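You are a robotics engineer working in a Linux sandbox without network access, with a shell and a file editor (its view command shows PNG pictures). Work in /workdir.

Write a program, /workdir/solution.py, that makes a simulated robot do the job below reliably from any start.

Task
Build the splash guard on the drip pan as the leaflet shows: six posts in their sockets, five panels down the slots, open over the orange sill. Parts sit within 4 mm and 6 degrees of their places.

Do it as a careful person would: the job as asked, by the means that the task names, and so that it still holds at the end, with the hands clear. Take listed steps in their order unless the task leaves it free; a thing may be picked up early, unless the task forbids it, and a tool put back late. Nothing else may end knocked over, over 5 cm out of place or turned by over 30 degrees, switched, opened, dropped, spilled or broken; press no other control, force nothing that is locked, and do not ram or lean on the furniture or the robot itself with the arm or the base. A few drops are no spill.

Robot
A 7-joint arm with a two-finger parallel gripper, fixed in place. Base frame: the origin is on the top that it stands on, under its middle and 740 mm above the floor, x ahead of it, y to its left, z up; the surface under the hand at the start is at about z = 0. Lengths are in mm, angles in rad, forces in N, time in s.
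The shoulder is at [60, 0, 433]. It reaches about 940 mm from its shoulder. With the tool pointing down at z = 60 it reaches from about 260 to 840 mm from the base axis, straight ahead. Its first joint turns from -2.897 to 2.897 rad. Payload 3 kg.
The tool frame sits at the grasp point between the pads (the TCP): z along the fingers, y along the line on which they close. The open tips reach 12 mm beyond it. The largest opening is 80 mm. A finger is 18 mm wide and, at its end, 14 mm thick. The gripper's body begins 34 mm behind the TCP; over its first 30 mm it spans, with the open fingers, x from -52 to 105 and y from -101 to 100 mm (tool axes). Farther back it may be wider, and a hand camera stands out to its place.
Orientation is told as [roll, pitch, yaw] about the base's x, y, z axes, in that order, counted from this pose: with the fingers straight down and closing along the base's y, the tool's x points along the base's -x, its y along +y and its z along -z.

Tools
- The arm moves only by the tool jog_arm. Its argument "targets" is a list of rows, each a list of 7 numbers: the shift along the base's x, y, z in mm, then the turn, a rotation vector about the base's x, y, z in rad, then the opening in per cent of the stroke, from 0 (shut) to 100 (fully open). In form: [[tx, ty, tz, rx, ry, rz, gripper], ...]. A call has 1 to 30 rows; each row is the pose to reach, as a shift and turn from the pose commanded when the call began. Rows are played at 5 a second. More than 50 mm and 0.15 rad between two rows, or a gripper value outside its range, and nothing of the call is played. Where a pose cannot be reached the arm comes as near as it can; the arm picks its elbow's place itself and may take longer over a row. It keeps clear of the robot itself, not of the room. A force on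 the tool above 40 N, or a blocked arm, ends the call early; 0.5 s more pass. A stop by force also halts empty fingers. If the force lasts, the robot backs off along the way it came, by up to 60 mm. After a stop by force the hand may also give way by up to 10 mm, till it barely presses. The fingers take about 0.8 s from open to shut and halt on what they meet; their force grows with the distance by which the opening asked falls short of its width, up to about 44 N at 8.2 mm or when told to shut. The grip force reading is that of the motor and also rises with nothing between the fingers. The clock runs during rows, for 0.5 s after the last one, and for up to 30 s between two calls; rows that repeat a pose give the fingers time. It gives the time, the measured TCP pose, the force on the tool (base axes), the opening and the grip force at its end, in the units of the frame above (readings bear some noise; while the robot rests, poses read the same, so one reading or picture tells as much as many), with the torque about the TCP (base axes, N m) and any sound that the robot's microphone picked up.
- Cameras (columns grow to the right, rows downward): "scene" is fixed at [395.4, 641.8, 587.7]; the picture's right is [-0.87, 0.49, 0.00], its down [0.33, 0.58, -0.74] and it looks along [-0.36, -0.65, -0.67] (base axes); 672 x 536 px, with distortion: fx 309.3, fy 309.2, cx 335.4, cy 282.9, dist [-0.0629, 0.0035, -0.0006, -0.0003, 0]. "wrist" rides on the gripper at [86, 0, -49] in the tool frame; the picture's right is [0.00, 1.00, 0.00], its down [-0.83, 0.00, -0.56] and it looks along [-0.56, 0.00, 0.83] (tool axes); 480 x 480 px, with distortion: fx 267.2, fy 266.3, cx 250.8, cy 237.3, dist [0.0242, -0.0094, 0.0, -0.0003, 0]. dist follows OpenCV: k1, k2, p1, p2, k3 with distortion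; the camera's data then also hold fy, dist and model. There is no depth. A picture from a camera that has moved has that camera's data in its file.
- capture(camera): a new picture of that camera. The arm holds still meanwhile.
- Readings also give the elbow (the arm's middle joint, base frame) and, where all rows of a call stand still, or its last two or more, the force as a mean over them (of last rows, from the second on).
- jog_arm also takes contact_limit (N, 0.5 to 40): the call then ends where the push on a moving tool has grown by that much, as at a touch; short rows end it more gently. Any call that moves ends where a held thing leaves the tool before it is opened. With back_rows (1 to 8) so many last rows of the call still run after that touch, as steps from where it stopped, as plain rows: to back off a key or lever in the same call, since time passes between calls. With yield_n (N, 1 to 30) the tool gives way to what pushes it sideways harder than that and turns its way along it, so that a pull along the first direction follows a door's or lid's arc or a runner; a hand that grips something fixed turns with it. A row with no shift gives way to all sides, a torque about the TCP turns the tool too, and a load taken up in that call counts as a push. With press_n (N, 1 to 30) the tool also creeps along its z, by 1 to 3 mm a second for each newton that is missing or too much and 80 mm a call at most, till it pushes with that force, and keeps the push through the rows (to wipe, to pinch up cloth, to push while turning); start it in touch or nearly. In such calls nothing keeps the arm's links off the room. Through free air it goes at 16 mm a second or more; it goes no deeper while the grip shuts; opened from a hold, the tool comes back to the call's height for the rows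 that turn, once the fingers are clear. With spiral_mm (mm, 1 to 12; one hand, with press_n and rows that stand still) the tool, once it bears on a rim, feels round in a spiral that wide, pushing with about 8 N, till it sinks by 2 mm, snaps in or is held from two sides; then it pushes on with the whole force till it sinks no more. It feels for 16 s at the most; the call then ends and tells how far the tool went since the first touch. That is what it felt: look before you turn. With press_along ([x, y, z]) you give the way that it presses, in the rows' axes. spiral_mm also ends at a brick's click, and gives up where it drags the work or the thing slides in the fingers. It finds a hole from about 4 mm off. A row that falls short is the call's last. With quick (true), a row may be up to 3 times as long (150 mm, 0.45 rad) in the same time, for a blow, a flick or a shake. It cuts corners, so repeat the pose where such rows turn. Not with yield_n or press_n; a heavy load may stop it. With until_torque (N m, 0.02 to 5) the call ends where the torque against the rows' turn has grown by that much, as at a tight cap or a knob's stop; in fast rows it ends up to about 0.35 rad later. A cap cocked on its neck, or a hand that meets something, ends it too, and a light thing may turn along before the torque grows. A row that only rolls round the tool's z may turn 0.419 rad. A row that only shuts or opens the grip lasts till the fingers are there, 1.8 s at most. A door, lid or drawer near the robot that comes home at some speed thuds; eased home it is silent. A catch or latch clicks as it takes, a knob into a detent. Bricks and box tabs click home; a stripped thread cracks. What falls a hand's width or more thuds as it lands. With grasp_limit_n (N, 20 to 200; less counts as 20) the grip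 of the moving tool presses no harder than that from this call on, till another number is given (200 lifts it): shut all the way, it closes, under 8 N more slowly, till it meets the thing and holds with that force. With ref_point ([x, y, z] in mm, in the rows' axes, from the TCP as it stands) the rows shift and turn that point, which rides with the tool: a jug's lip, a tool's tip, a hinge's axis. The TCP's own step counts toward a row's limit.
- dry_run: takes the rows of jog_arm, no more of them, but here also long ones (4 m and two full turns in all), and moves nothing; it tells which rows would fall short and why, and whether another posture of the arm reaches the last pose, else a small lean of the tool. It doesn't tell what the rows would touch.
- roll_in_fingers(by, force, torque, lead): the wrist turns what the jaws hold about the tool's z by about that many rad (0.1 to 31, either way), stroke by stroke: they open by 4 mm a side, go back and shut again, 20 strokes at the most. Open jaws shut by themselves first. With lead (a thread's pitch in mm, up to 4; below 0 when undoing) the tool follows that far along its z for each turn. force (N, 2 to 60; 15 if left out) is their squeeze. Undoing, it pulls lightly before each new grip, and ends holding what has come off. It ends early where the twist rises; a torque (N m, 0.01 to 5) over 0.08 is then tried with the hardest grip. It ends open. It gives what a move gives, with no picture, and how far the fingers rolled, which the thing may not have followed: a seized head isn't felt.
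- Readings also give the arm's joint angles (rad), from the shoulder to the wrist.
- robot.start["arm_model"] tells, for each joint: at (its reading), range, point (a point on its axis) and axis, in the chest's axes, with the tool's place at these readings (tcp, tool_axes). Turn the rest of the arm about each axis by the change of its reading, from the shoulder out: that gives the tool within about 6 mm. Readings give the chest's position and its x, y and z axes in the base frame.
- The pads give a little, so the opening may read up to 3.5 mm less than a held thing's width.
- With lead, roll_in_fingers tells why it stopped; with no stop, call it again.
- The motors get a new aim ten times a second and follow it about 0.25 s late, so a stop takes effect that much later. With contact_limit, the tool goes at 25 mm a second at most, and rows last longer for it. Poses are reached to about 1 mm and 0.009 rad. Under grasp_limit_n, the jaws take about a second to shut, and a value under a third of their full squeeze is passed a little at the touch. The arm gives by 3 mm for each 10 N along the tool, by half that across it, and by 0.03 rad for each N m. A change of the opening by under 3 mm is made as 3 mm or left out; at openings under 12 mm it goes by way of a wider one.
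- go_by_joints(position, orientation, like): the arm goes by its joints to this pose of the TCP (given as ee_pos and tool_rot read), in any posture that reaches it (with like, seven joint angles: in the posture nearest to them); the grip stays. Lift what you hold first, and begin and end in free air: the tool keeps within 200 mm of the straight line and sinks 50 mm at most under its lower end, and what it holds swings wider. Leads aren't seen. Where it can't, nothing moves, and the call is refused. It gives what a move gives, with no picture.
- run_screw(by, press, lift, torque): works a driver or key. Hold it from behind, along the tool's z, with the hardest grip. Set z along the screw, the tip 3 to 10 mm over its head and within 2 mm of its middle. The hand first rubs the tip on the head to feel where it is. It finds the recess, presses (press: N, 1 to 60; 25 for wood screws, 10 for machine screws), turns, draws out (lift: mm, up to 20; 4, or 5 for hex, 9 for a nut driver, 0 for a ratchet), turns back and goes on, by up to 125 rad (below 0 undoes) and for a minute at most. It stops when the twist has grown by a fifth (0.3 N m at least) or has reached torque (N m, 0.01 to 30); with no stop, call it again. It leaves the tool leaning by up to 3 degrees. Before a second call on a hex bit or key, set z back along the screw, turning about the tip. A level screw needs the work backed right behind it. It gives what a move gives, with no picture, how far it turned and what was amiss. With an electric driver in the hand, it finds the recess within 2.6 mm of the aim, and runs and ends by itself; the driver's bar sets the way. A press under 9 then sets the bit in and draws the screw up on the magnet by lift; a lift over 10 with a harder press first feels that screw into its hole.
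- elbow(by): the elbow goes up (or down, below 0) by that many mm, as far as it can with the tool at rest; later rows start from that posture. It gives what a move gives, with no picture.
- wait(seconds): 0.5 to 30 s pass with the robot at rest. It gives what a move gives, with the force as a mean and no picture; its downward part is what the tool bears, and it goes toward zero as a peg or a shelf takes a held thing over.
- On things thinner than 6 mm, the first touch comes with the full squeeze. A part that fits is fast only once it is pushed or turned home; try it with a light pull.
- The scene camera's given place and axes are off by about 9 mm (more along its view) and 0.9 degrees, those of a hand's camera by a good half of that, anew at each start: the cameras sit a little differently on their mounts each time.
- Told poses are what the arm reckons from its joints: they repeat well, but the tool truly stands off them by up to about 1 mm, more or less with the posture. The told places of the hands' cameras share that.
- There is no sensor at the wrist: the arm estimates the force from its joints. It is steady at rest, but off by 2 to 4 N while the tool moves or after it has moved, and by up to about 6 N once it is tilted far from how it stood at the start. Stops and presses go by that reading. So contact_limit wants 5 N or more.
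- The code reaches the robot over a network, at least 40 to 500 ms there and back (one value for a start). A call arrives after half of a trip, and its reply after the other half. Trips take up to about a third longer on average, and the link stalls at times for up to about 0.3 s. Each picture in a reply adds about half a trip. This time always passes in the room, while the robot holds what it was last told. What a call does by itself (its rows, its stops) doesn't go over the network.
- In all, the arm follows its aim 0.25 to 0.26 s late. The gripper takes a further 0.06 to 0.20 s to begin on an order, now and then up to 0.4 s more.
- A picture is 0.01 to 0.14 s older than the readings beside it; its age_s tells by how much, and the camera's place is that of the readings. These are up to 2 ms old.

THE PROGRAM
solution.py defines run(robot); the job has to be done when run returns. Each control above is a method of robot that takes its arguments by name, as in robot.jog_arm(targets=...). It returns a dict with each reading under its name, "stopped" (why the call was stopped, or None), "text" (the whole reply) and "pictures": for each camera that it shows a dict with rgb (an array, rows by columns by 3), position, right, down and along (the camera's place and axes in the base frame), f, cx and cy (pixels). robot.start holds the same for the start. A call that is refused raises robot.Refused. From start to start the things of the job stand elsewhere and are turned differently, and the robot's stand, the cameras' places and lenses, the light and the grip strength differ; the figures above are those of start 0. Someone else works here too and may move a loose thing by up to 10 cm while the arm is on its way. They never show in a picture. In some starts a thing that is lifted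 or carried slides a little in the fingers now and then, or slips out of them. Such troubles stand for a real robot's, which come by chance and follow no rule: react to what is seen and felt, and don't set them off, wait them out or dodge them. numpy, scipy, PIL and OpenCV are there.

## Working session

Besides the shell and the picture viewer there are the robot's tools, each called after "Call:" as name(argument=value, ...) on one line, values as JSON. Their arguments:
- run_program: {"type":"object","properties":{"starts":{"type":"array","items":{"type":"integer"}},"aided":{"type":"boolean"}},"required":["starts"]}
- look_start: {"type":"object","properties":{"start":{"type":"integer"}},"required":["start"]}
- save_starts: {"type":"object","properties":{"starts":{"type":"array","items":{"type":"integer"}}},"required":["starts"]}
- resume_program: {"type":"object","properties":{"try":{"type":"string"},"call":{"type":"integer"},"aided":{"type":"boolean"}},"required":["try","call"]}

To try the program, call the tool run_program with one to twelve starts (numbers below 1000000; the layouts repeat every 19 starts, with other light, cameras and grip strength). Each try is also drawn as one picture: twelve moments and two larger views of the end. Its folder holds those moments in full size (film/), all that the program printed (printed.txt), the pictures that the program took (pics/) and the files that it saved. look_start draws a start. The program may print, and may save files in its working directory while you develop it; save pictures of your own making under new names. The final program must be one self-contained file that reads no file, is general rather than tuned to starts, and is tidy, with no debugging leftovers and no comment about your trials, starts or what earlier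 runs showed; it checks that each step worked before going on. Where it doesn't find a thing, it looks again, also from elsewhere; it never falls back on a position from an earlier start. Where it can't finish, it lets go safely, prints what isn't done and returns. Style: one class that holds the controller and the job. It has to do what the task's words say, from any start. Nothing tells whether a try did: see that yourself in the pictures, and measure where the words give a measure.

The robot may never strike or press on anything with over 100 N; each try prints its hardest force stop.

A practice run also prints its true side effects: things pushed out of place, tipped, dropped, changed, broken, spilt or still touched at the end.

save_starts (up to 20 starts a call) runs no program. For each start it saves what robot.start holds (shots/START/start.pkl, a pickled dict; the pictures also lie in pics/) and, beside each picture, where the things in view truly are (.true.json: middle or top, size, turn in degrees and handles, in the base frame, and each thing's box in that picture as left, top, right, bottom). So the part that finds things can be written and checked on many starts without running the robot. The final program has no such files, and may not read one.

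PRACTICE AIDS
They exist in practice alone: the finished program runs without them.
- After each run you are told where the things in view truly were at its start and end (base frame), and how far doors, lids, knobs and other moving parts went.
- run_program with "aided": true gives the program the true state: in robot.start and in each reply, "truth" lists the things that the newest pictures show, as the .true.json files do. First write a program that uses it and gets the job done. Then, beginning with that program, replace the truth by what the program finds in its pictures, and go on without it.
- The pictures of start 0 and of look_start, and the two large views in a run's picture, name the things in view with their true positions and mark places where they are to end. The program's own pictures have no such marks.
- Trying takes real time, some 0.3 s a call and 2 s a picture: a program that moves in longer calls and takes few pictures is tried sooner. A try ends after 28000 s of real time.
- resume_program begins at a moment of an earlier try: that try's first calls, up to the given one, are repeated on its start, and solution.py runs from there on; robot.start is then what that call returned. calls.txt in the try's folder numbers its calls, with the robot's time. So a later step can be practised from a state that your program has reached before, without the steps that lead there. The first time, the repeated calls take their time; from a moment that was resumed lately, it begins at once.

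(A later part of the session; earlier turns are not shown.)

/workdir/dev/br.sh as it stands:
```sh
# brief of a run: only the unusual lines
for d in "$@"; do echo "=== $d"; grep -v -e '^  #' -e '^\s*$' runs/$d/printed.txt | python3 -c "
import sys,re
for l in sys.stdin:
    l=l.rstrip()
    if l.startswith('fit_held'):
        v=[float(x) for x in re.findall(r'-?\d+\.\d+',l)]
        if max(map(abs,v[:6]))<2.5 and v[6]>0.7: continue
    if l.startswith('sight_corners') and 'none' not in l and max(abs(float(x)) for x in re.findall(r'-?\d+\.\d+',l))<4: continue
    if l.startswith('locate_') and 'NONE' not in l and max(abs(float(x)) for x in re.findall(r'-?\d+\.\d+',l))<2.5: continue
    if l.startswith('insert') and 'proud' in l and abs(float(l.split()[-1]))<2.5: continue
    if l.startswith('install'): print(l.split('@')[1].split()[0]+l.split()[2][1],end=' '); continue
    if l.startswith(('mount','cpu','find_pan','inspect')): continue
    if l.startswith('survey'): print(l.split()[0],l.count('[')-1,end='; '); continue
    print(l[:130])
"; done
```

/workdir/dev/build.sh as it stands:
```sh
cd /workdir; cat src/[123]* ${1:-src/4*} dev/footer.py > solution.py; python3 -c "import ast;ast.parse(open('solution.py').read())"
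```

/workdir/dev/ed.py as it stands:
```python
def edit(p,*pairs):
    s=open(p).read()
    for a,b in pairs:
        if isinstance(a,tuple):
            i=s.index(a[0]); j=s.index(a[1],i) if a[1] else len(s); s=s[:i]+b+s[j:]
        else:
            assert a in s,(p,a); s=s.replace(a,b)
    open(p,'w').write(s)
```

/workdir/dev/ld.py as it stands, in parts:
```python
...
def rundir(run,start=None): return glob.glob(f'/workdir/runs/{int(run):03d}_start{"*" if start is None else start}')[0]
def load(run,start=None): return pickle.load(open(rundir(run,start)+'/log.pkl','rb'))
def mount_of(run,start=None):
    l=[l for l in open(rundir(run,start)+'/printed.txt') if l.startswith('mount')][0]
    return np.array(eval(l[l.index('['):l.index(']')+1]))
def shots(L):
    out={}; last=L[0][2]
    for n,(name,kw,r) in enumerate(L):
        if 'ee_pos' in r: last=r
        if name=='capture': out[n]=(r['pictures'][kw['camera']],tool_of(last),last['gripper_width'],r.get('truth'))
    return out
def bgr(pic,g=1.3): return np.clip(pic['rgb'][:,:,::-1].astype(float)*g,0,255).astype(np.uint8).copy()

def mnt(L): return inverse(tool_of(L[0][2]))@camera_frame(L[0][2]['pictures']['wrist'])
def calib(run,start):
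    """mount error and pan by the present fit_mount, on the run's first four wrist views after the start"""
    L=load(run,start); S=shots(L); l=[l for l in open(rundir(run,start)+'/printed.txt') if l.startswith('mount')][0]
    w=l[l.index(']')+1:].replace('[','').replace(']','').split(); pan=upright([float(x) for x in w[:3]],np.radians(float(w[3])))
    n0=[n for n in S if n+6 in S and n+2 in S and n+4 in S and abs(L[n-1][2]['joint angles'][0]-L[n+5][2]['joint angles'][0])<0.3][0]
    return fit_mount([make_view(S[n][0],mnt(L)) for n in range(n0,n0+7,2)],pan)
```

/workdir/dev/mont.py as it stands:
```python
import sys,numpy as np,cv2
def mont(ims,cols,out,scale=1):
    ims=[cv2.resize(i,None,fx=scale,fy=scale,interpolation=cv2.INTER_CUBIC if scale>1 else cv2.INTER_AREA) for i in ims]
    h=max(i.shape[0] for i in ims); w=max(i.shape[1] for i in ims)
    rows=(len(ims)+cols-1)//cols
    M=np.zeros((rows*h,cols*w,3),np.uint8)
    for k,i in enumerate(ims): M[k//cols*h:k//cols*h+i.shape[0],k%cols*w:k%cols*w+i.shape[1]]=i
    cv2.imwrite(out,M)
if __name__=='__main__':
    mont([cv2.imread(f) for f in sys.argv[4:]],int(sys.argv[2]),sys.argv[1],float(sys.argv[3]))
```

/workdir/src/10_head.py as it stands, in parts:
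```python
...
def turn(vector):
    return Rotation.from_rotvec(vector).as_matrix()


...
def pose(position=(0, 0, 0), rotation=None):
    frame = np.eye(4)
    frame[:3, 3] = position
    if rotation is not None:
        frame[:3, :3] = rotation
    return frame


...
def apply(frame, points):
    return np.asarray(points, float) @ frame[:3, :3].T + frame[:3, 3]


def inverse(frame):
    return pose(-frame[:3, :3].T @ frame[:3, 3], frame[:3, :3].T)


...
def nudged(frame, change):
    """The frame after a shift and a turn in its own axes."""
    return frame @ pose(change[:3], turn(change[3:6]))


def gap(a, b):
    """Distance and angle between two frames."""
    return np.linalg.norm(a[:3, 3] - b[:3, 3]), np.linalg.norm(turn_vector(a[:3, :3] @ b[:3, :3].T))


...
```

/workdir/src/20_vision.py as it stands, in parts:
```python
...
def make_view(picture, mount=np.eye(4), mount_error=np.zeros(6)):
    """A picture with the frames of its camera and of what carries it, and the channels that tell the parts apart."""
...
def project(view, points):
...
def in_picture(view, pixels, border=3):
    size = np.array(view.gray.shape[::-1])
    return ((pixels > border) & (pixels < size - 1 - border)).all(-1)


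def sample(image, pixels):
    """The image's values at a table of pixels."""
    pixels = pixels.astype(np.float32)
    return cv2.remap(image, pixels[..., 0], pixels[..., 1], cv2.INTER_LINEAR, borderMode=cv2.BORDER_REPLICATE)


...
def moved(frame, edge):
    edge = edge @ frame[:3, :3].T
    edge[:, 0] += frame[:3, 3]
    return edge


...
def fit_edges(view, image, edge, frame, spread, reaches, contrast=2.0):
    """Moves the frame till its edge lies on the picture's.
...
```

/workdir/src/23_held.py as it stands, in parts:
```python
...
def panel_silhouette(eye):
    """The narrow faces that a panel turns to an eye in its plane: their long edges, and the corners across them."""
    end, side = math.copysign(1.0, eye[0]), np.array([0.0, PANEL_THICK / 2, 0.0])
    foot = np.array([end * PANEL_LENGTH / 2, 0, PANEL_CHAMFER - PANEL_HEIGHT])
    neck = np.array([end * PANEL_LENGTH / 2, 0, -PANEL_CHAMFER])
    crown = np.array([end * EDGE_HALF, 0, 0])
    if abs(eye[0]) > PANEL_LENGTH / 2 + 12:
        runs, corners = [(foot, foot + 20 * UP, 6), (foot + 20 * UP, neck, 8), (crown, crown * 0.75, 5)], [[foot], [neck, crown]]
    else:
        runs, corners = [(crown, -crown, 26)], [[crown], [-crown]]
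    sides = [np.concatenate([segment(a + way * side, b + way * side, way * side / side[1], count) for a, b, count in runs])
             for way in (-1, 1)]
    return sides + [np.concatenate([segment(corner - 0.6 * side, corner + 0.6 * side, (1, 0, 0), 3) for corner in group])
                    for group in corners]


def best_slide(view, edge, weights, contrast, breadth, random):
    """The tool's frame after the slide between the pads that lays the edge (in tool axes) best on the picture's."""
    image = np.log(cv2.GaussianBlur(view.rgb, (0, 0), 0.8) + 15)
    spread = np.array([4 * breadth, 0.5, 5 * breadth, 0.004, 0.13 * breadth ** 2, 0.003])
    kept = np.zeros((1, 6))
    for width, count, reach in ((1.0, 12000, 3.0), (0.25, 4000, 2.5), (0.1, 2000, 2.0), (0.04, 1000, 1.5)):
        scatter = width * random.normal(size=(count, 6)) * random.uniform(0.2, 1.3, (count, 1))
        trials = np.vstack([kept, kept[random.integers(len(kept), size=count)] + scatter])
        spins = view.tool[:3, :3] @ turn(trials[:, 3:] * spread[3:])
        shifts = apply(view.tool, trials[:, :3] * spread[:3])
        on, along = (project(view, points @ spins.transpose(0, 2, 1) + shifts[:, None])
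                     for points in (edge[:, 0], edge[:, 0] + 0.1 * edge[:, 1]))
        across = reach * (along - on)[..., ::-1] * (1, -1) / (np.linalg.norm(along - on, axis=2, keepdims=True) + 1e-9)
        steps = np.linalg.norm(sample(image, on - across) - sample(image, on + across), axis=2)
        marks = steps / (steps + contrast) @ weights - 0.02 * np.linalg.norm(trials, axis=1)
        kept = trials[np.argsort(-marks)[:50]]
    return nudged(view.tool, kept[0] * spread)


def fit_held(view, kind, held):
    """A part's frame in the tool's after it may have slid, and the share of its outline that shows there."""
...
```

```bash
cd /workdir && cat > dev/t_held2.py <<'EOF'
import os; os.environ['OMP_NUM_THREADS']='1'; os.environ['OPENBLAS_NUM_THREADS']='1'
exec(open('/workdir/dev/ld.py').read())
import time
from multiprocessing import Pool
want=sys.argv[1]; NP=int(sys.argv[2]); runs=[tuple(map(int,a.split(':'))) for a in sys.argv[3:]]
cache=f'/tmp/held_{want}_{"_".join(sys.argv[3:])}.pkl'
if os.path.exists(cache): jobs=pickle.load(open(cache,'rb'))
else:
    jobs=[]
    for run,st in runs:
        L=load(run,st); S=shots(L); m=(mnt(L),calib(run,st)[0])
        for note in pickle.load(open(rundir(run,st)+'/notes.pkl','rb')):
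            if note[0]=='held':
                pic,tool,w,T=S[note[1]]
                if (w>15)==(want=='post'): jobs.append((run,st,note[1],pic,tool,T,m,note[2]))
    pickle.dump(jobs,open(cache,'wb'))
def f(j):
    run,st,n,pic,tool,T,m,h=j
    view=make_view(pic,*m); tool=view.tool; h=h.copy(); h[1,3]=0; sil,c,mid,low=(post_silhouette,0.5,-51,-102) if want=='post' else (panel_silhouette,0.15,-40,-80)
    K=Record(silhouette=sil,contrast=c)
    cs=[x for x in (T or []) if want in x['name']]
    if not cs: return None
    c0=min(cs,key=lambda x:np.linalg.norm(np.array(x['centre'])-tool[:3,3]))
    if np.linalg.norm(np.array(c0['centre'])-tool[:3,3])>80: return None
    def err(fr): return (apply(inverse(tool@fr),c0['centre'])-(0,0,mid))[[0,2]] if want=='panel' else (fr[:3,:3]@(apply(inverse(tool@fr),c0['centre'])-(0,0,mid)))[[0,2]]
    t=time.process_time(); fr,sh=fit_held(view,K,h); t=time.process_time()-t
    rng=np.random.default_rng(n); out=[]
    for k in range(NP):
        p=pose(rng.uniform(-1,1,3)*(4,0,4),turn([0,rng.uniform(-.07,.07),0]))
        f2,s2=fit_held(view,K,p@fr); e=apply(f2,(0,0,low))-apply(fr,(0,0,low)); e0=apply(p@fr,(0,0,low))-apply(fr,(0,0,low)); out.append((e[0],e[2],e0[0],*err(f2)))
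    return st,n,err(fr),sh,t,out,np.degrees(gap(fr,h)[1])
with Pool(2) as p: R=[r for r in p.map(f,jobs) if r]
e=np.array([r[2] for r in R]); P=np.array([o for r in R for o in r[5]])
pc=lambda x:np.percentile(np.abs(x),[50,80,95,100]).round(1)
print(len(R),'unperturbed truth x',pc(e[:,0]),'z',pc(e[:,1]),'turn',pc([r[6] for r in R]),'t',np.mean([r[4] for r in R]).round(2))
print('perturbed foot x',pc(P[:,0]),'z',pc(P[:,1]),'(prior',pc(P[:,2]),') truth mid x',pc(P[:,3]))
print([(r[0],r[1],r[2].round(1).tolist()) for r in R if abs(r[2][0])>2.5])
EOF
R="19:22 19:23 19:24 19:25 19:26 13:19 13:20 13:24 19:21 19:52"
time python3 dev/t_held2.py panel 2 $R; time python3 dev/t_held2.py post 1 $R
```

```text
95 unperturbed truth x [0.5 0.9 2.  4.2] z [0.7 1.2 2.  6.8] turn [0.3 0.5 1.6 6.1] t 0.17
perturbed foot x [ 0.3  2.2  4.9 11.7] z [0.9 2.  3.7 4.9] (prior [3.2 5.2 7.  7.8] ) truth mid x [ 0.7  2.2  4.1 15.7]
[(25, 172, [3.0, -1.2]), (25, 233, [-3.6, 2.0]), (21, 223, [-4.2, -1.1])]
120 unperturbed truth x [0.7 1.2 1.8 2. ] z [0.4 0.8 1.  1.4] turn [0.2 0.4 0.6 0.7] t 0.2
perturbed foot x [0.  0.1 0.4 3.1] z [0.1 0.2 0.5 2.5] (prior [ 2.9  4.8  7.7 10. ] ) truth mid x [0.8 1.3 2.  2.4]
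[]
real	0m42.868s
user	1m13.778s
sys	0m5.658s

real	0m51.587s
user	1m23.219s
sys	0m5.098s
```

```bash
cd /workdir && cp src/23_held.py /tmp/23_a.py && python3 - <<'EOF'
exec(open('dev/ed.py').read())
edit('src/23_held.py',(('def best_slide',None),'''def edge_marks(view, image, edge, contrast, spins, shifts, reach):
    """For each placing of the edge and each of its samples: how clearly (0 to 1) the colour changes across it."""
    on, along = (project(view, points @ spins.transpose(0, 2, 1) + shifts[:, None])
                 for points in (edge[:, 0], edge[:, 0] + 0.1 * edge[:, 1]))
    across = reach * (along - on)[..., ::-1] * (1, -1) / (np.linalg.norm(along - on, axis=2, keepdims=True) + 1e-9)
    steps = np.linalg.norm(sample(image, on - across) - sample(image, on + across), axis=2)
    return steps / (steps + contrast)


def fit_held(view, kind, held):
    """A part's frame in the tool's after it may have slid, and the share of its outline that shows there."""
    image = np.log(cv2.GaussianBlur(view.rgb, (0, 0), 0.8) + 15)
    edges = [moved(held, edge) for edge in kind.silhouette(apply(inverse(view.tool @ held), view.frame[:3, 3]))]
    edges = [edge for edge in edges if in_picture(view, project(view, apply(view.tool, edge[:, 0])), 10).any()] or edges
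    edge, weights = np.concatenate(edges), np.concatenate([[1 / len(edge) / len(edges)] * len(edge) for edge in edges])
    random = np.random.default_rng(0)

    def search(breadth):
        spread = np.array([4 * breadth, 0.5, 5 * breadth, 0.004, 0.13 * breadth ** 2, 0.003])
        kept = np.zeros((1, 6))
        for width, count, reach in ((1.0, 12000, 3.0), (0.25, 4000, 2.5), (0.1, 2000, 2.0), (0.04, 1000, 1.5)):
            scatter = width * random.normal(size=(count, 6)) * random.uniform(0.2, 1.3, (count, 1))
            trials = np.vstack([kept, kept[random.integers(len(kept), size=count)] + scatter])
            marks = edge_marks(view, image, edge, kind.contrast, view.tool[:3, :3] @ turn(trials[:, 3:] * spread[3:]),
                               apply(view.tool, trials[:, :3] * spread[:3]), reach) @ weights
            kept = trials[np.argsort(0.02 * np.linalg.norm(trials, axis=1) - marks)[:50]]
        return nudged(view.tool, kept[0] * spread)

    def refine(tool):
        tool, borne = fit_edges(view, view.rgb, edge, tool, (1.5, 1, 1.5, 0.01, 0.015, 0.004), (2.5, 1.5), 1.2)
        mark = edge_marks(view, image, edge, kind.contrast, tool[None, :3, :3], tool[None, :3, 3], 1.5)[0] @ weights
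        distance, angle = gap(tool, view.tool)
        return WS * borne @ weights + mark - WP * math.hypot(distance / 4, angle / 0.07), borne @ weights, tool

    fits = [refine(view.tool)]
    for breadth in (0.5, 0.75, 1.0, 1.0):
        fits.append(refine(search(breadth)))
        _, share, tool = max(fits, key=lambda fit: fit[0])
        if share > 0.8 and len(fits) > 2:
            break
    return inverse(view.tool) @ tool @ held, share
import os
WS, WP = float(os.environ.get('WS', 0.5)), float(os.environ.get('WP', 0.03))
'''))
EOF
R="19:22 19:23 19:24 19:25 19:26 13:19 13:20 13:24 19:21 19:52"
for ws in 0.5 0.15; do for wp in 0.03; do echo $ws $wp; WS=$ws WP=$wp python3 dev/t_held2.py panel 2 $R; done; done
```

```text
0.5 0.03
95 unperturbed truth x [ 0.5  0.9  3.3 12.4] z [0.8 1.3 3.  7.4] turn [ 0.3  1.1  2.6 13.7] t 0.46
perturbed foot x [ 0.2  1.3  5.3 16.3] z [0.7 1.6 3.3 7.9] (prior [3.2 5.2 7.  7.8] ) truth mid x [ 0.6  2.2  4.8 15.7]
[(23, 165, [3.1, 0.1]), (23, 206, [-3.6, -3.8]), (23, 230, [-12.4, 7.3]), (25, 195, [3.7, -1.5]), (25, 233, [-3.4, 1.3]), (25, 237, [-3.5, 1.8]), (21, 180, [-3.0, 0.3]), (21, 223, [-3.2, -0.3])]
0.15 0.03
95 unperturbed truth x [ 0.5  0.9  3.2 12.4] z [0.7 1.3 3.  8.7] turn [ 0.3  1.1  2.2 13.7] t 0.48
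perturbed foot x [ 0.2  1.1  5.3 30.3] z [ 0.7  1.6  3.4 16.1] (prior [3.2 5.2 7.  7.8] ) truth mid x [ 0.6  2.2  4.8 22.5]
[(23, 165, [3.1, 0.1]), (23, 206, [-3.6, -3.8]), (23, 230, [-12.4, 7.3]), (25, 195, [3.7, -1.5]), (25, 233, [-3.4, 1.3]), (21, 180, [-3.0, 0.3]), (21, 223, [-3.2, -0.3])]
```

```bash
cd /workdir && cat dev/mont.py; cat > /tmp/v.py <<'EOF'
exec(open('/workdir/dev/ld.py').read())
jobs=pickle.load(open(glob.glob('/tmp/held_panel_*')[0],'rb'))
ims=[]
for st,n in ((23,230),(23,206),(25,172),(21,223),(25,233),(22,190)):
    run,st,n,pic,tool,T,m,h=[j for j in jobs if j[1]==st and j[2]==n][0]
    view=make_view(pic,*m); h=h.copy(); h[1,3]=0
    fr,sh=fit_held(view,Record(silhouette=panel_silhouette,contrast=0.15),h)
    im=cv2.resize(bgr(pic),None,fx=2,fy=2,interpolation=cv2.INTER_CUBIC)
    for f,c in ((h,(0,255,0)),(fr,(0,0,255))):
        E=panel_silhouette(apply(inverse(view.tool@h),view.frame[:3,3]))
        for e in E[2:]:
            for p in project(view,apply(view.tool@f,e[:,0])): cv2.circle(im,(int(p[0]*2+.5)+(25 if c[1] else -25),int(p[1]*2+.5)),2,c,-1)
    ims.append(im[:,380:620])
cv2.imwrite('/tmp/m.png',np.hstack(ims))
EOF
python3 /tmp/v.py
```

```text
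import sys,numpy as np,cv2
def mont(ims,cols,out,scale=1):
    ims=[cv2.resize(i,None,fx=scale,fy=scale,interpolation=cv2.INTER_CUBIC if scale>1 else cv2.INTER_AREA) for i in ims]
    h=max(i.shape[0] for i in ims); w=max(i.shape[1] for i in ims)
    rows=(len(ims)+cols-1)//cols
    M=np.zeros((rows*h,cols*w,3),np.uint8)
    for k,i in enumerate(ims): M[k//cols*h:k//cols*h+i.shape[0],k%cols*w:k%cols*w+i.shape[1]]=i
    cv2.imwrite(out,M)
if __name__=='__main__':
    mont([cv2.imread(f) for f in sys.argv[4:]],int(sys.argv[2]),sys.argv[1],float(sys.argv[3]))
```

View /tmp/m.png

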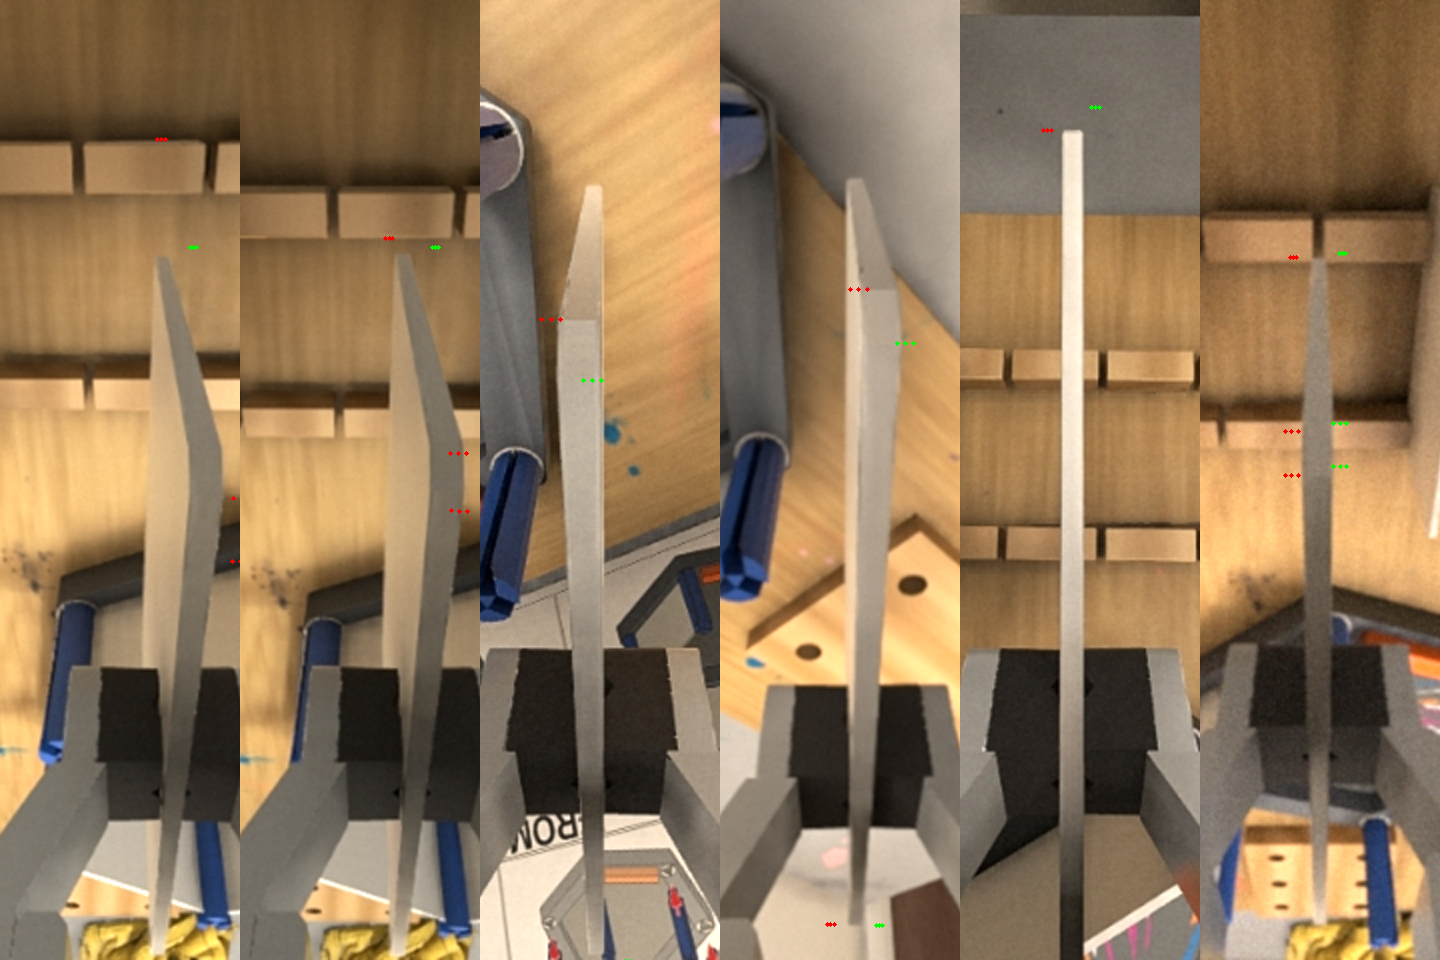

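```bash
cd /workdir && cp src/23_held.py /tmp/23_b.py && cp /tmp/23_a.py src/23_held.py
R="19:22 19:23 19:24 19:25 19:26 13:19 13:20 13:24 19:21 19:52"
sed -i 's/PANEL_LENGTH \/ 2 + 12:/PANEL_LENGTH \/ 2 + 1:/' src/23_held.py; python3 dev/t_held2.py panel 2 $R
sed -i 's/PANEL_LENGTH \/ 2 + 1:/PANEL_LENGTH \/ 2 + 4:/' src/23_held.py; python3 dev/t_held2.py panel 2 $R
```

```text
95 unperturbed truth x [0.5 0.9 1.6 3.6] z [0.7 1.3 2.  6.8] turn [0.3 0.5 1.6 6.1] t 0.17
perturbed foot x [ 0.1  0.9  3.6 11.7] z [0.7 2.  3.7 4.9] (prior [3.2 5.2 7.  7.8] ) truth mid x [ 0.5  1.4  2.7 15.7]
[(25, 233, [-3.6, 2.0])]
95 unperturbed truth x [0.5 0.9 1.6 3.6] z [0.7 1.3 2.  6.8] turn [0.3 0.5 1.6 6.1] t 0.19
perturbed foot x [ 0.1  0.9  3.6 11.7] z [0.7 2.  3.7 4.9] (prior [3.2 5.2 7.  7.8] ) truth mid x [ 0.5  1.4  2.7 15.7]
[(25, 233, [-3.6, 2.0])]
```

```bash
cd /workdir && sed -i 's/PANEL_LENGTH \/ 2 + 4:/PANEL_LENGTH \/ 2 + 2:/' src/23_held.py && sh dev/build.sh
```

```text
(no output)
```

Call:
run_program(starts=[71,40,28,29,31,32], aided=true)

```text
start 71: the program ran to its end; ended at 454 s after 301 calls; force stops 0; side effects: none; picture: runs/020_start71/film.png
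truly, at the start (base frame, mm): hexagonal drip pan middle [384.0, 73.0, 27.0], turned -54.0 degrees; slotted corner post middle [685.0, 310.0, 60.0], turned -135.0 degrees; slotted corner post middle [639.0, 264.0, 60.0], turned -110.0 degrees; slotted corner post middle [593.0, 218.0, 60.0], turned -85.0 degrees; slotted corner post middle [748.0, 246.0, 60.0], turned -60.0 degrees; slotted corner post middle [702.0, 200.0, 60.0], turned -35.0 degrees; slotted corner post middle [656.0, 154.0, 60.0], turned -10.0 degrees; guard panel middle [175.0, -129.0, 48.0], turned -135.0 degrees; guard panel middle [209.0, -163.0, 48.0], turned -135.0 degrees; guard panel middle [243.0, -197.0, 48.0], turned -135.0 degrees; guard panel middle [277.0, -231.0, 48.0], turned -135.0 degrees; guard panel middle [311.0, -265.0, 48.0], turned -135.0 degrees; splash guard leaflet middle [647.0, -177.0, 133.0], turned -135.0 degrees; splash guard kit board middle [458.0, 13.0, 14.0], turned -135.0 degrees
truly, at the end (base frame, mm): hexagonal drip pan middle [384.0, 73.0, 27.0], turned -55.0 degrees; slotted corner post middle [250.0, 60.0, 66.0], turned 66.0 degrees; slotted corner post middle [328.0, -50.0, 66.0], turned 125.0 degrees; slotted corner post middle [463.0, -37.0, 66.0], turned -174.0 degrees; slotted corner post middle [306.0, 183.0, 66.0], turned -115.0 degrees; slotted corner post middle [440.0, 196.0, 66.0], turned -55.0 degrees; slotted corner post middle [519.0, 86.0, 66.0], turned 5.0 degrees; guard panel middle [175.0, -129.0, 48.0], turned -135.0 degrees; guard panel middle [374.0, 190.0, 72.0], turned 5.0 degrees; guard panel middle [480.0, 141.0, 72.0], turned -54.0 degrees; guard panel middle [395.0, -44.0, 72.0], turned -174.0 degrees; guard panel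 middle [491.0, 25.0, 72.0], turned -115.0 degrees; splash guard kit board middle [458.0, 13.0, 14.0], turned -135.0 degrees; splash guard leaflet middle [647.0, -177.0, 133.0], turned -135.0 degrees

start 40: the program ran to its end; ended at 359 s after 251 calls; force stops 0; side effects: none; picture: runs/020_start40/film.png
truly, at the start (base frame, mm): hexagonal drip pan middle [361.0, -56.0, 27.0], turned -59.0 degrees; slotted corner post middle [614.0, 239.0, 60.0], turned -135.0 degrees; slotted corner post middle [568.0, 193.0, 60.0], turned -110.0 degrees; slotted corner post middle [522.0, 147.0, 60.0], turned -85.0 degrees; slotted corner post middle [677.0, 175.0, 60.0], turned -60.0 degrees; slotted corner post middle [631.0, 129.0, 60.0], turned -35.0 degrees; slotted corner post middle [585.0, 83.0, 60.0], turned -10.0 degrees; guard panel middle [105.0, -199.0, 48.0], turned -135.0 degrees; guard panel middle [139.0, -233.0, 48.0], turned -135.0 degrees; guard panel middle [172.0, -267.0, 48.0], turned -135.0 degrees; guard panel middle [206.0, -301.0, 48.0], turned -135.0 degrees; guard panel middle [240.0, -335.0, 48.0], turned -135.0 degrees; splash guard leaflet middle [577.0, -247.0, 133.0], turned -135.0 degrees; splash guard kit board middle [387.0, -58.0, 14.0], turned -135.0 degrees
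truly, at the end (base frame, mm): hexagonal drip pan middle [362.0, -56.0, 27.0], turned -58.0 degrees; slotted corner post middle [227.0, -60.0, 66.0], turned -178.0 degrees; slotted corner post middle [298.0, -175.0, 66.0], turned 121.0 degrees; slotted corner post middle [433.0, -171.0, 66.0], turned -178.0 degrees; slotted corner post middle [291.0, 59.0, 66.0], turned -118.0 degrees; slotted corner post middle [426.0, 63.0, 66.0], turned -58.0 degrees; slotted corner post middle [497.0, -52.0, 66.0], turned 2.0 degrees; guard panel middle [259.0, -1.0, 72.0], turned 62.0 degrees; guard panel middle [359.0, 61.0, 72.0], turned 2.0 degrees; guard panel middle [461.0, 5.0, 72.0], turned -58.0 degrees; guard panel middle [366.0, -174.0, 72.0], turned -178.0 degrees; guard panel middle [466.0, -111.0, 72.0], turned -118.0 degrees; splash guard kit board middle [387.0, -58.0, 14.0], turned -135.0 degrees; splash guard leaflet middle [577.0, -247.0, 133.0], turned -135.0 degrees

start 28: the program ran to its end; ended at 304 s after 235 calls; force stops 0; side effects: none; picture: runs/020_start28/film.png
truly, at the start (base frame, mm): hexagonal drip pan middle [484.0, 162.0, 27.0], turned -154.0 degrees; slotted corner post middle [755.0, 380.0, 60.0], turned -135.0 degrees; slotted corner post middle [709.0, 334.0, 60.0], turned -110.0 degrees; slotted corner post middle [663.0, 288.0, 60.0], turned -85.0 degrees; slotted corner post middle [819.0, 317.0, 60.0], turned -60.0 degrees; slotted corner post middle [773.0, 271.0, 60.0], turned -35.0 degrees; slotted corner post middle [727.0, 225.0, 60.0], turned -10.0 degrees; guard panel middle [246.0, -58.0, 48.0], turned -135.0 degrees; guard panel middle [280.0, -92.0, 48.0], turned -135.0 degrees; guard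 panel middle [314.0, -126.0, 48.0], turned -135.0 degrees; guard panel middle [348.0, -160.0, 48.0], turned -135.0 degrees; guard panel middle [382.0, -194.0, 48.0], turned -135.0 degrees; splash guard kit board middle [529.0, 83.0, 14.0], turned -135.0 degrees
truly, at the end (base frame, mm): hexagonal drip pan middle [486.0, 161.0, 27.0], turned -154.0 degrees; slotted corner post middle [494.0, 297.0, 66.0], turned -154.0 degrees; slotted corner post middle [607.0, 222.0, 66.0], turned -94.0 degrees; slotted corner post middle [598.0, 87.0, 66.0], turned -154.0 degrees; slotted corner post middle [373.0, 236.0, 66.0], turned 147.0 degrees; slotted corner post middle [365.0, 101.0, 66.0], turned -154.0 degrees; slotted corner post middle [477.0, 27.0, 66.0], turned -94.0 degrees; guard panel middle [369.0, 168.0, 72.0], turned -93.0 degrees; guard panel middle [552.0, 258.0, 72.0], turned -34.0 degrees; guard panel middle [422.0, 63.0, 72.0], turned -34.0 degrees; guard panel middle [603.0, 154.0, 72.0], turned -94.0 degrees; guard panel middle [537.0, 56.0, 72.0], turned -154.0 degrees; splash guard kit board middle [529.0, 83.0, 14.0], turned -135.0 degrees; splash guard leaflet middle [718.0, -106.0, 133.0], turned -135.0 degrees

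start 29: the program ran to its end; ended at 389 s after 276 calls; force stops 0; side effects: none; picture: runs/020_start29/film.png
truly, at the start (base frame, mm): hexagonal drip pan middle [355.0, -239.0, 27.0], turned -95.0 degrees; slotted corner post middle [753.0, -265.0, 60.0], turned 180.0 degrees; slotted corner post middle [688.0, -265.0, 60.0], turned -155.0 degrees; slotted corner post middle [623.0, -265.0, 60.0], turned -130.0 degrees; slotted corner post middle [753.0, -355.0, 60.0], turned -105.0 degrees; slotted corner post middle [688.0, -355.0, 60.0], turned -80.0 degrees; slotted corner post middle [623.0, -355.0, 60.0], turned -55.0 degrees; guard panel middle [83.0, -215.0, 48.0], turned 180.0 degrees; guard panel middle [83.0, -263.0, 48.0], turned 180.0 degrees; guard panel middle [83.0, -311.0, 48.0], turned 180.0 degrees; guard panel middle [83.0, -359.0, 48.0], turned 180.0 degrees; guard panel middle [83.0, -407.0, 48.0], turned 180.0 degrees; splash guard kit board middle [383.0, -315.0, 14.0], turned 180.0 degrees; splash guard leaflet middle [383.0, -583.0, 133.0], turned 180.0 degrees
truly, at the end (base frame, mm): hexagonal drip pan middle [356.0, -239.0, 27.0], turned -95.0 degrees; slotted corner post middle [246.0, -161.0, 66.0], turned 25.0 degrees; slotted corner post middle [233.0, -295.0, 66.0], turned 85.0 degrees; slotted corner post middle [343.0, -374.0, 66.0], turned 144.0 degrees; slotted corner post middle [368.0, -105.0, 66.0], turned -154.0 degrees; slotted corner post middle [479.0, -182.0, 66.0], turned -95.0 degrees; slotted corner post middle [466.0, -317.0, 66.0], turned -36.0 degrees; guard panel middle [424.0, -144.0, 72.0], turned -35.0 degrees; guard panel middle [84.0, -309.0, 30.0], turned -180.0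 degrees; guard panel middle [472.0, -251.0, 72.0], turned -96.0 degrees; guard panel middle [288.0, -334.0, 72.0], turned 145.0 degrees; guard panel middle [405.0, -345.0, 72.0], turned -155.0 degrees; splash guard kit board middle [383.0, -315.0, 14.0], turned -180.0 degrees

start 31: the program ran to its end; ended at 233 s after 180 calls; force stops 0; side effects: none; picture: runs/020_start31/film.png
truly, at the start (base frame, mm): hexagonal drip pan middle [494.0, 64.0, 27.0], turned 33.0 degrees; slotted corner post middle [755.0, 380.0, 60.0], turned -135.0 degrees; slotted corner post middle [709.0, 334.0, 60.0], turned -110.0 degrees; slotted corner post middle [663.0, 288.0, 60.0], turned -85.0 degrees; slotted corner post middle [819.0, 317.0, 60.0], turned -60.0 degrees; slotted corner post middle [773.0, 271.0, 60.0], turned -35.0 degrees; slotted corner post middle [727.0, 225.0, 60.0], turned -10.0 degrees; guard panel middle [246.0, -58.0, 48.0], turned -135.0 degrees; guard panel middle [280.0, -92.0, 48.0], turned -135.0 degrees; guard panel middle [314.0, -126.0, 48.0], turned -135.0 degrees; guard panel middle [348.0, -160.0, 48.0], turned -135.0 degrees; guard panel middle [382.0, -194.0, 48.0], turned -135.0 degrees; splash guard kit board middle [529.0, 83.0, 14.0], turned -135.0 degrees; splash guard leaflet middle [718.0, -106.0, 133.0], turned -135.0 degrees
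truly, at the end (base frame, mm): hexagonal drip pan middle [495.0, 64.0, 27.0], turned 33.0 degrees; slotted corner post middle [843.0, 420.0, 18.0], turned 97.0 degrees; slotted corner post middle [608.0, 137.0, 66.0], turned 153.0 degrees; slotted corner post middle [614.0, 2.0, 66.0], turned -147.0 degrees; slotted corner post middle [488.0, 200.0, 66.0], turned -147.0 degrees; slotted corner post middle [381.0, -8.0, 66.0], turned -147.0 degrees; slotted corner post middle [501.0, -70.0, 66.0], turned -87.0 degrees; guard panel middle [246.0, -58.0, 48.0], turned -135.0 degrees; guard panel middle [280.0, -92.0, 48.0], turned -135.0 degrees; guard panel middle [314.0, -126.0, 48.0], turned -135.0 degrees; guard panel middle [348.0, -160.0, 48.0], turned -135.0 degrees; guard panel middle [382.0, -194.0, 48.0], turned -135.0 degrees; rumpled yellow t-shirt middle [877.0, 514.0, 36.0], its own corners (two of the hem, then the upper outer ends) [[934.0, 569.0, 2.0], [890.0, 511.0, 2.0], [778.0, 545.0, 1.0], [975.0, 493.0, 1.0]], the middle of its top edge [810.0, 464.0, 5.0], 19% lying open; splash guard kit board middle [529.0, 83.0, 14.0], turned -135.0 degrees; splash guard leaflet middle [718.0, -106.0, 133.0], turned -135.0 degrees

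start 32: the program ran to its end; ended at 365 s after 276 calls; force stops 0; side effects: none; picture: runs/020_start32/film.png
truly, at the start (base frame, mm): hexagonal drip pan middle [497.0, 153.0, 27.0], turned 52.0 degrees; slotted corner post middle [755.0, 380.0, 60.0], turned -135.0 degrees; slotted corner post middle [709.0, 334.0, 60.0], turned -110.0 degrees; slotted corner post middle [663.0, 288.0, 60.0], turned -85.0 degrees; slotted corner post middle [819.0, 317.0, 60.0], turned -60.0 degrees; slotted corner post middle [773.0, 271.0, 60.0], turned -35.0 degrees; slotted corner post middle [727.0, 225.0, 60.0], turned -10.0 degrees; guard panel middle [246.0, -58.0, 48.0], turned -135.0 degrees; guard panel middle [280.0, -92.0, 48.0], turned -135.0 degrees; guard panel middle [314.0, -126.0, 48.0], turned -135.0 degrees; guard panel middle [348.0, -160.0, 48.0], turned -135.0 degrees; guard panel middle [382.0, -194.0, 48.0], turned -135.0 degrees; splash guard kit board middle [529.0, 83.0, 14.0], turned -135.0 degrees; splash guard leaflet middle [718.0, -106.0, 133.0], turned -135.0 degrees
truly, at the end (base frame, mm): hexagonal drip pan middle [498.0, 154.0, 27.0], turned 52.0 degrees; slotted corner post middle [364.0, 173.0, 66.0], turned 52.0 degrees; slotted corner post middle [415.0, 48.0, 66.0], turned -128.0 degrees; slotted corner post middle [549.0, 29.0, 66.0], turned 172.0 degrees; slotted corner post middle [447.0, 279.0, 66.0], turned -128.0 degrees; slotted corner post middle [581.0, 261.0, 66.0], turned -68.0 degrees; slotted corner post middle [632.0, 136.0, 66.0], turned -8.0 degrees; guard panel middle [406.0, 227.0, 72.0], turned -128.0 degrees; guard panel middle [514.0, 270.0, 72.0], turned -8.0 degrees;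 guard panel middle [390.0, 110.0, 72.0], turned -68.0 degrees; guard panel middle [607.0, 199.0, 72.0], turned -68.0 degrees; guard panel middle [483.0, 39.0, 72.0], turned -8.0 degrees; splash guard kit board middle [529.0, 83.0, 14.0], turned -135.0 degrees; splash guard leaflet middle [718.0, -106.0, 133.0], turned -135.0 degrees
```

```bash
cd /workdir && sh dev/br.sh 020_start71 020_start40 020_start28 020_start29 020_start31 020_start32
```

```text
=== 020_start71
survey_holder@13 6; 33o 52o 73o 93o 114o 134o survey_rack@137 5; 158a 177a 196a 216a DRY 218 would fall short: row 3 (row 3: the arm would meet the robot's body; short by 7.0 mm and 0.0 rad; another posture of the a
DRY 220 would fall short: row 3 (row 3: the arm would meet the robot's body; short by 6.0 mm and 0.0 rad; another posture of the a
DRY 227 would fall short: row 3 (row 3: the arm would meet the robot's body; short by 7.0 mm and 0.0 rad; another posture of the a
Setback: no posture of the arm gets there
survey_rack@234 1; DRY 237 would fall short: row 3 (row 3: the arm would meet the robot's body; short by 5.0 mm and 0.0 rad; another posture of the a
DRY 242 would fall short: row 3 (row 3: the arm would meet the robot's body; short by 5.0 mm and 0.0 rad; another posture of the a
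Setback: no posture of the arm gets there
survey_rack@249 1; DRY 252 would fall short: row 3 (row 3: the arm would meet the robot's body; short by 7.0 mm and 0.0 rad; another posture of the a
DRY 256 would fall short: row 3 (row 3: the arm would meet the robot's body; short by 7.0 mm and 0.0 rad; another posture of the a
Setback: no posture of the arm gets there
survey_rack@263 1; DRY 265 would fall short: row 3 (row 3: the arm would meet the robot's body; short by 6.0 mm and 0.0 rad; another posture of the a
DRY 271 would fall short: row 3 (row 3: the arm would meet the robot's body; short by 5.0 mm and 0.0 rad; another posture of the a
Setback: no posture of the arm gets there
survey_rack@278 1; DRY 281 would fall short: row 3 (row 3: the arm would meet the robot's body; short by 7.0 mm and 0.0 rad; another posture of the a
DRY 286 would fall short: row 3 (row 3: the arm would meet the robot's body; short by 7.0 mm and 0.0 rad; another posture of the a
Setback: no posture of the arm gets there
survey_rack@294 1; DRY 296 would fall short: row 3 (row 3: the arm would meet the robot's body; short by 7.0 mm and 0.0 rad; another posture of the a
DRY 301 would fall short: row 3 (row 3: the arm would meet the robot's body; short by 7.0 mm and 0.0 rad; another posture of the a
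Setback: no posture of the arm gets there
=== 020_start40
survey_holder@12 6; 36o 56o 76o 95o 116o 137o survey_rack@140 5; 162a fit_held@175 top [0.5, 0.1, -1.2] low [2.6, 0.0, -0.7] share 0.94 tilt 14 x 36
181a sight_corners@196 1:[4.2, -0.1] 2:[3.2, 0.7] 3:[2.2, 0.1]
202a 224a insert@242 proud 27.8
press_home@247 1.3
249a === 020_start28
survey_holder@13 6; 33o 52o 71o 91o 111o 132o survey_rack@136 5; 155a 174a 193a 212a 233a === 020_start29
survey_holder@12 6; 32o ODD 40 ['stopped in row 4: the held thing left the tool; the commanded pose is now the measured one']
Setback: stopped in row 4: the held thing left the tool; the commanded pose is now the measured one
survey_holder@46 5; 65o 86o 106o 125o 146o survey_rack@148 5; 168a 187a 207a ODD 216 ['stopped in row 4: the held thing left the tool; the commanded pose is now the measured one']
Setback: stopped in row 4: the held thing left the tool; the commanded pose is now the measured one
survey_rack@221 1; 241a survey_rack@243 1; locate_panel@249 NONE
Setback: the panel is not where it was
survey_rack@254 1; locate_panel@258 NONE
Setback: the panel is not where it was
survey_rack@263 1; locate_panel@267 NONE
Setback: the panel is not where it was
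survey_rack@272 1; locate_panel@276 NONE
Setback: the panel is not where it was
=== 020_start31
survey_holder@13 6; 33o 53o 74o 94o ODD 103 ['stopped in row 4: the held thing left the tool; the commanded pose is now the measured one']
Setback: stopped in row 4: the held thing left the tool; the commanded pose is now the measured one
survey_holder@110 1; 130o survey_holder@136 0; Setback: no post is left in the stock
survey_holder@147 0; Setback: no post is left in the stock
survey_holder@158 0; Setback: no post is left in the stock
survey_holder@169 0; Setback: no post is left in the stock
survey_holder@180 0; Setback: no post is left in the stock
=== 020_start32
survey_holder@13 6; 34o 53o 73o 93o 113o 134o survey_rack@137 5; 157a 177a 198a 218a fit_held@227 top [9.7, 0.4, 4.8] low [17.5, 0.2, 4.4] share 0.91 tilt -0 x 18
insert@235 OUT
insert@241 OUT
fit_held@243 top [-2.3, -0.0, 2.8] low [-1.7, 0.2, 2.8] share 0.93 tilt -3 x 27
insert@247 OUT
insert@253 OUT
Setback: the panel does not enter its seat
fit_held@260 top [-2.4, -0.0, -0.8] low [-4.8, -0.2, -0.7] share 0.91 tilt -3 x 25
insert@264 OUT
fit_held@266 top [-5.0, 0.0, -3.2] low [-17.0, 0.0, -3.7] share 0.83 tilt -1 x 22
fit_held@268 top [0.9, 0.0, -3.3] low [1.8, 0.1, -3.2] share 0.96 tilt 6 x 17
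274a 
```

```bash
cd /workdir && cat > /tmp/v.py <<'EOF'
exec(open('/workdir/dev/ld.py').read())
L=load(20,32); S=shots(L); N=[n for n in pickle.load(open(rundir(20,32)+'/notes.pkl','rb')) if n[0]=='held' and n[1]>220]
m=(mnt(L),mount_of(20,32)); ims=[]
for _,n,h,fr in N:
    pic,tool,w,T=S[n]; view=make_view(pic,*m)
    c0=min([x for x in T if 'panel' in x['name']],key=lambda x:np.linalg.norm(np.array(x['centre'])-tool[:3,3]))
    print(n,(apply(inverse(view.tool@fr),c0['centre'])-(0,0,-40)).round(1),c0.get('tilt'),apply(inverse(view.tool),c0['centre']).round(1))
    im=cv2.resize(bgr(pic),None,fx=2,fy=2,interpolation=cv2.INTER_CUBIC)
    for f,c in ((h,(0,255,0)),(fr,(0,0,255))):
        E=panel_silhouette(apply(inverse(view.tool@h),view.frame[:3,3]))
        for e in E[2:]:
            for p in project(view,apply(view.tool@f,e[:,0])): cv2.circle(im,(int(p[0]*2+.5)+(25 if c[1] else -25),int(p[1]*2+.5)),2,c,-1)
    ims.append(im[:,420:600])
cv2.imwrite('/tmp/m.png',np.hstack(ims[:8]))
EOF
python3 /tmp/v.py
```

```text
227 [-13.5  -0.1   5.8] 0 [17.2  0.5 31. ]
231 [-12.6  -0.2   5.8] 5 [17.4  0.4 30.8]
237 [-12.3   0.2   5.6] 4 [17.1 -0.  31.3]
243 [-10.7   0.1   8.1] 5 [16.4  0.1 31.6]
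249 [-11.1  -0.1   7.9] 6 [15.2  0.4 31.8]
260 [-8.5 -0.4  7. ] 7 [14.6  0.6 31.5]
266 [ 0.2 -0.4  2.4] 8 [13.4  0.7 32.5]
268 [-0.8 -0.2 -0.4] 0 [13.4  0.6 32. ]
```

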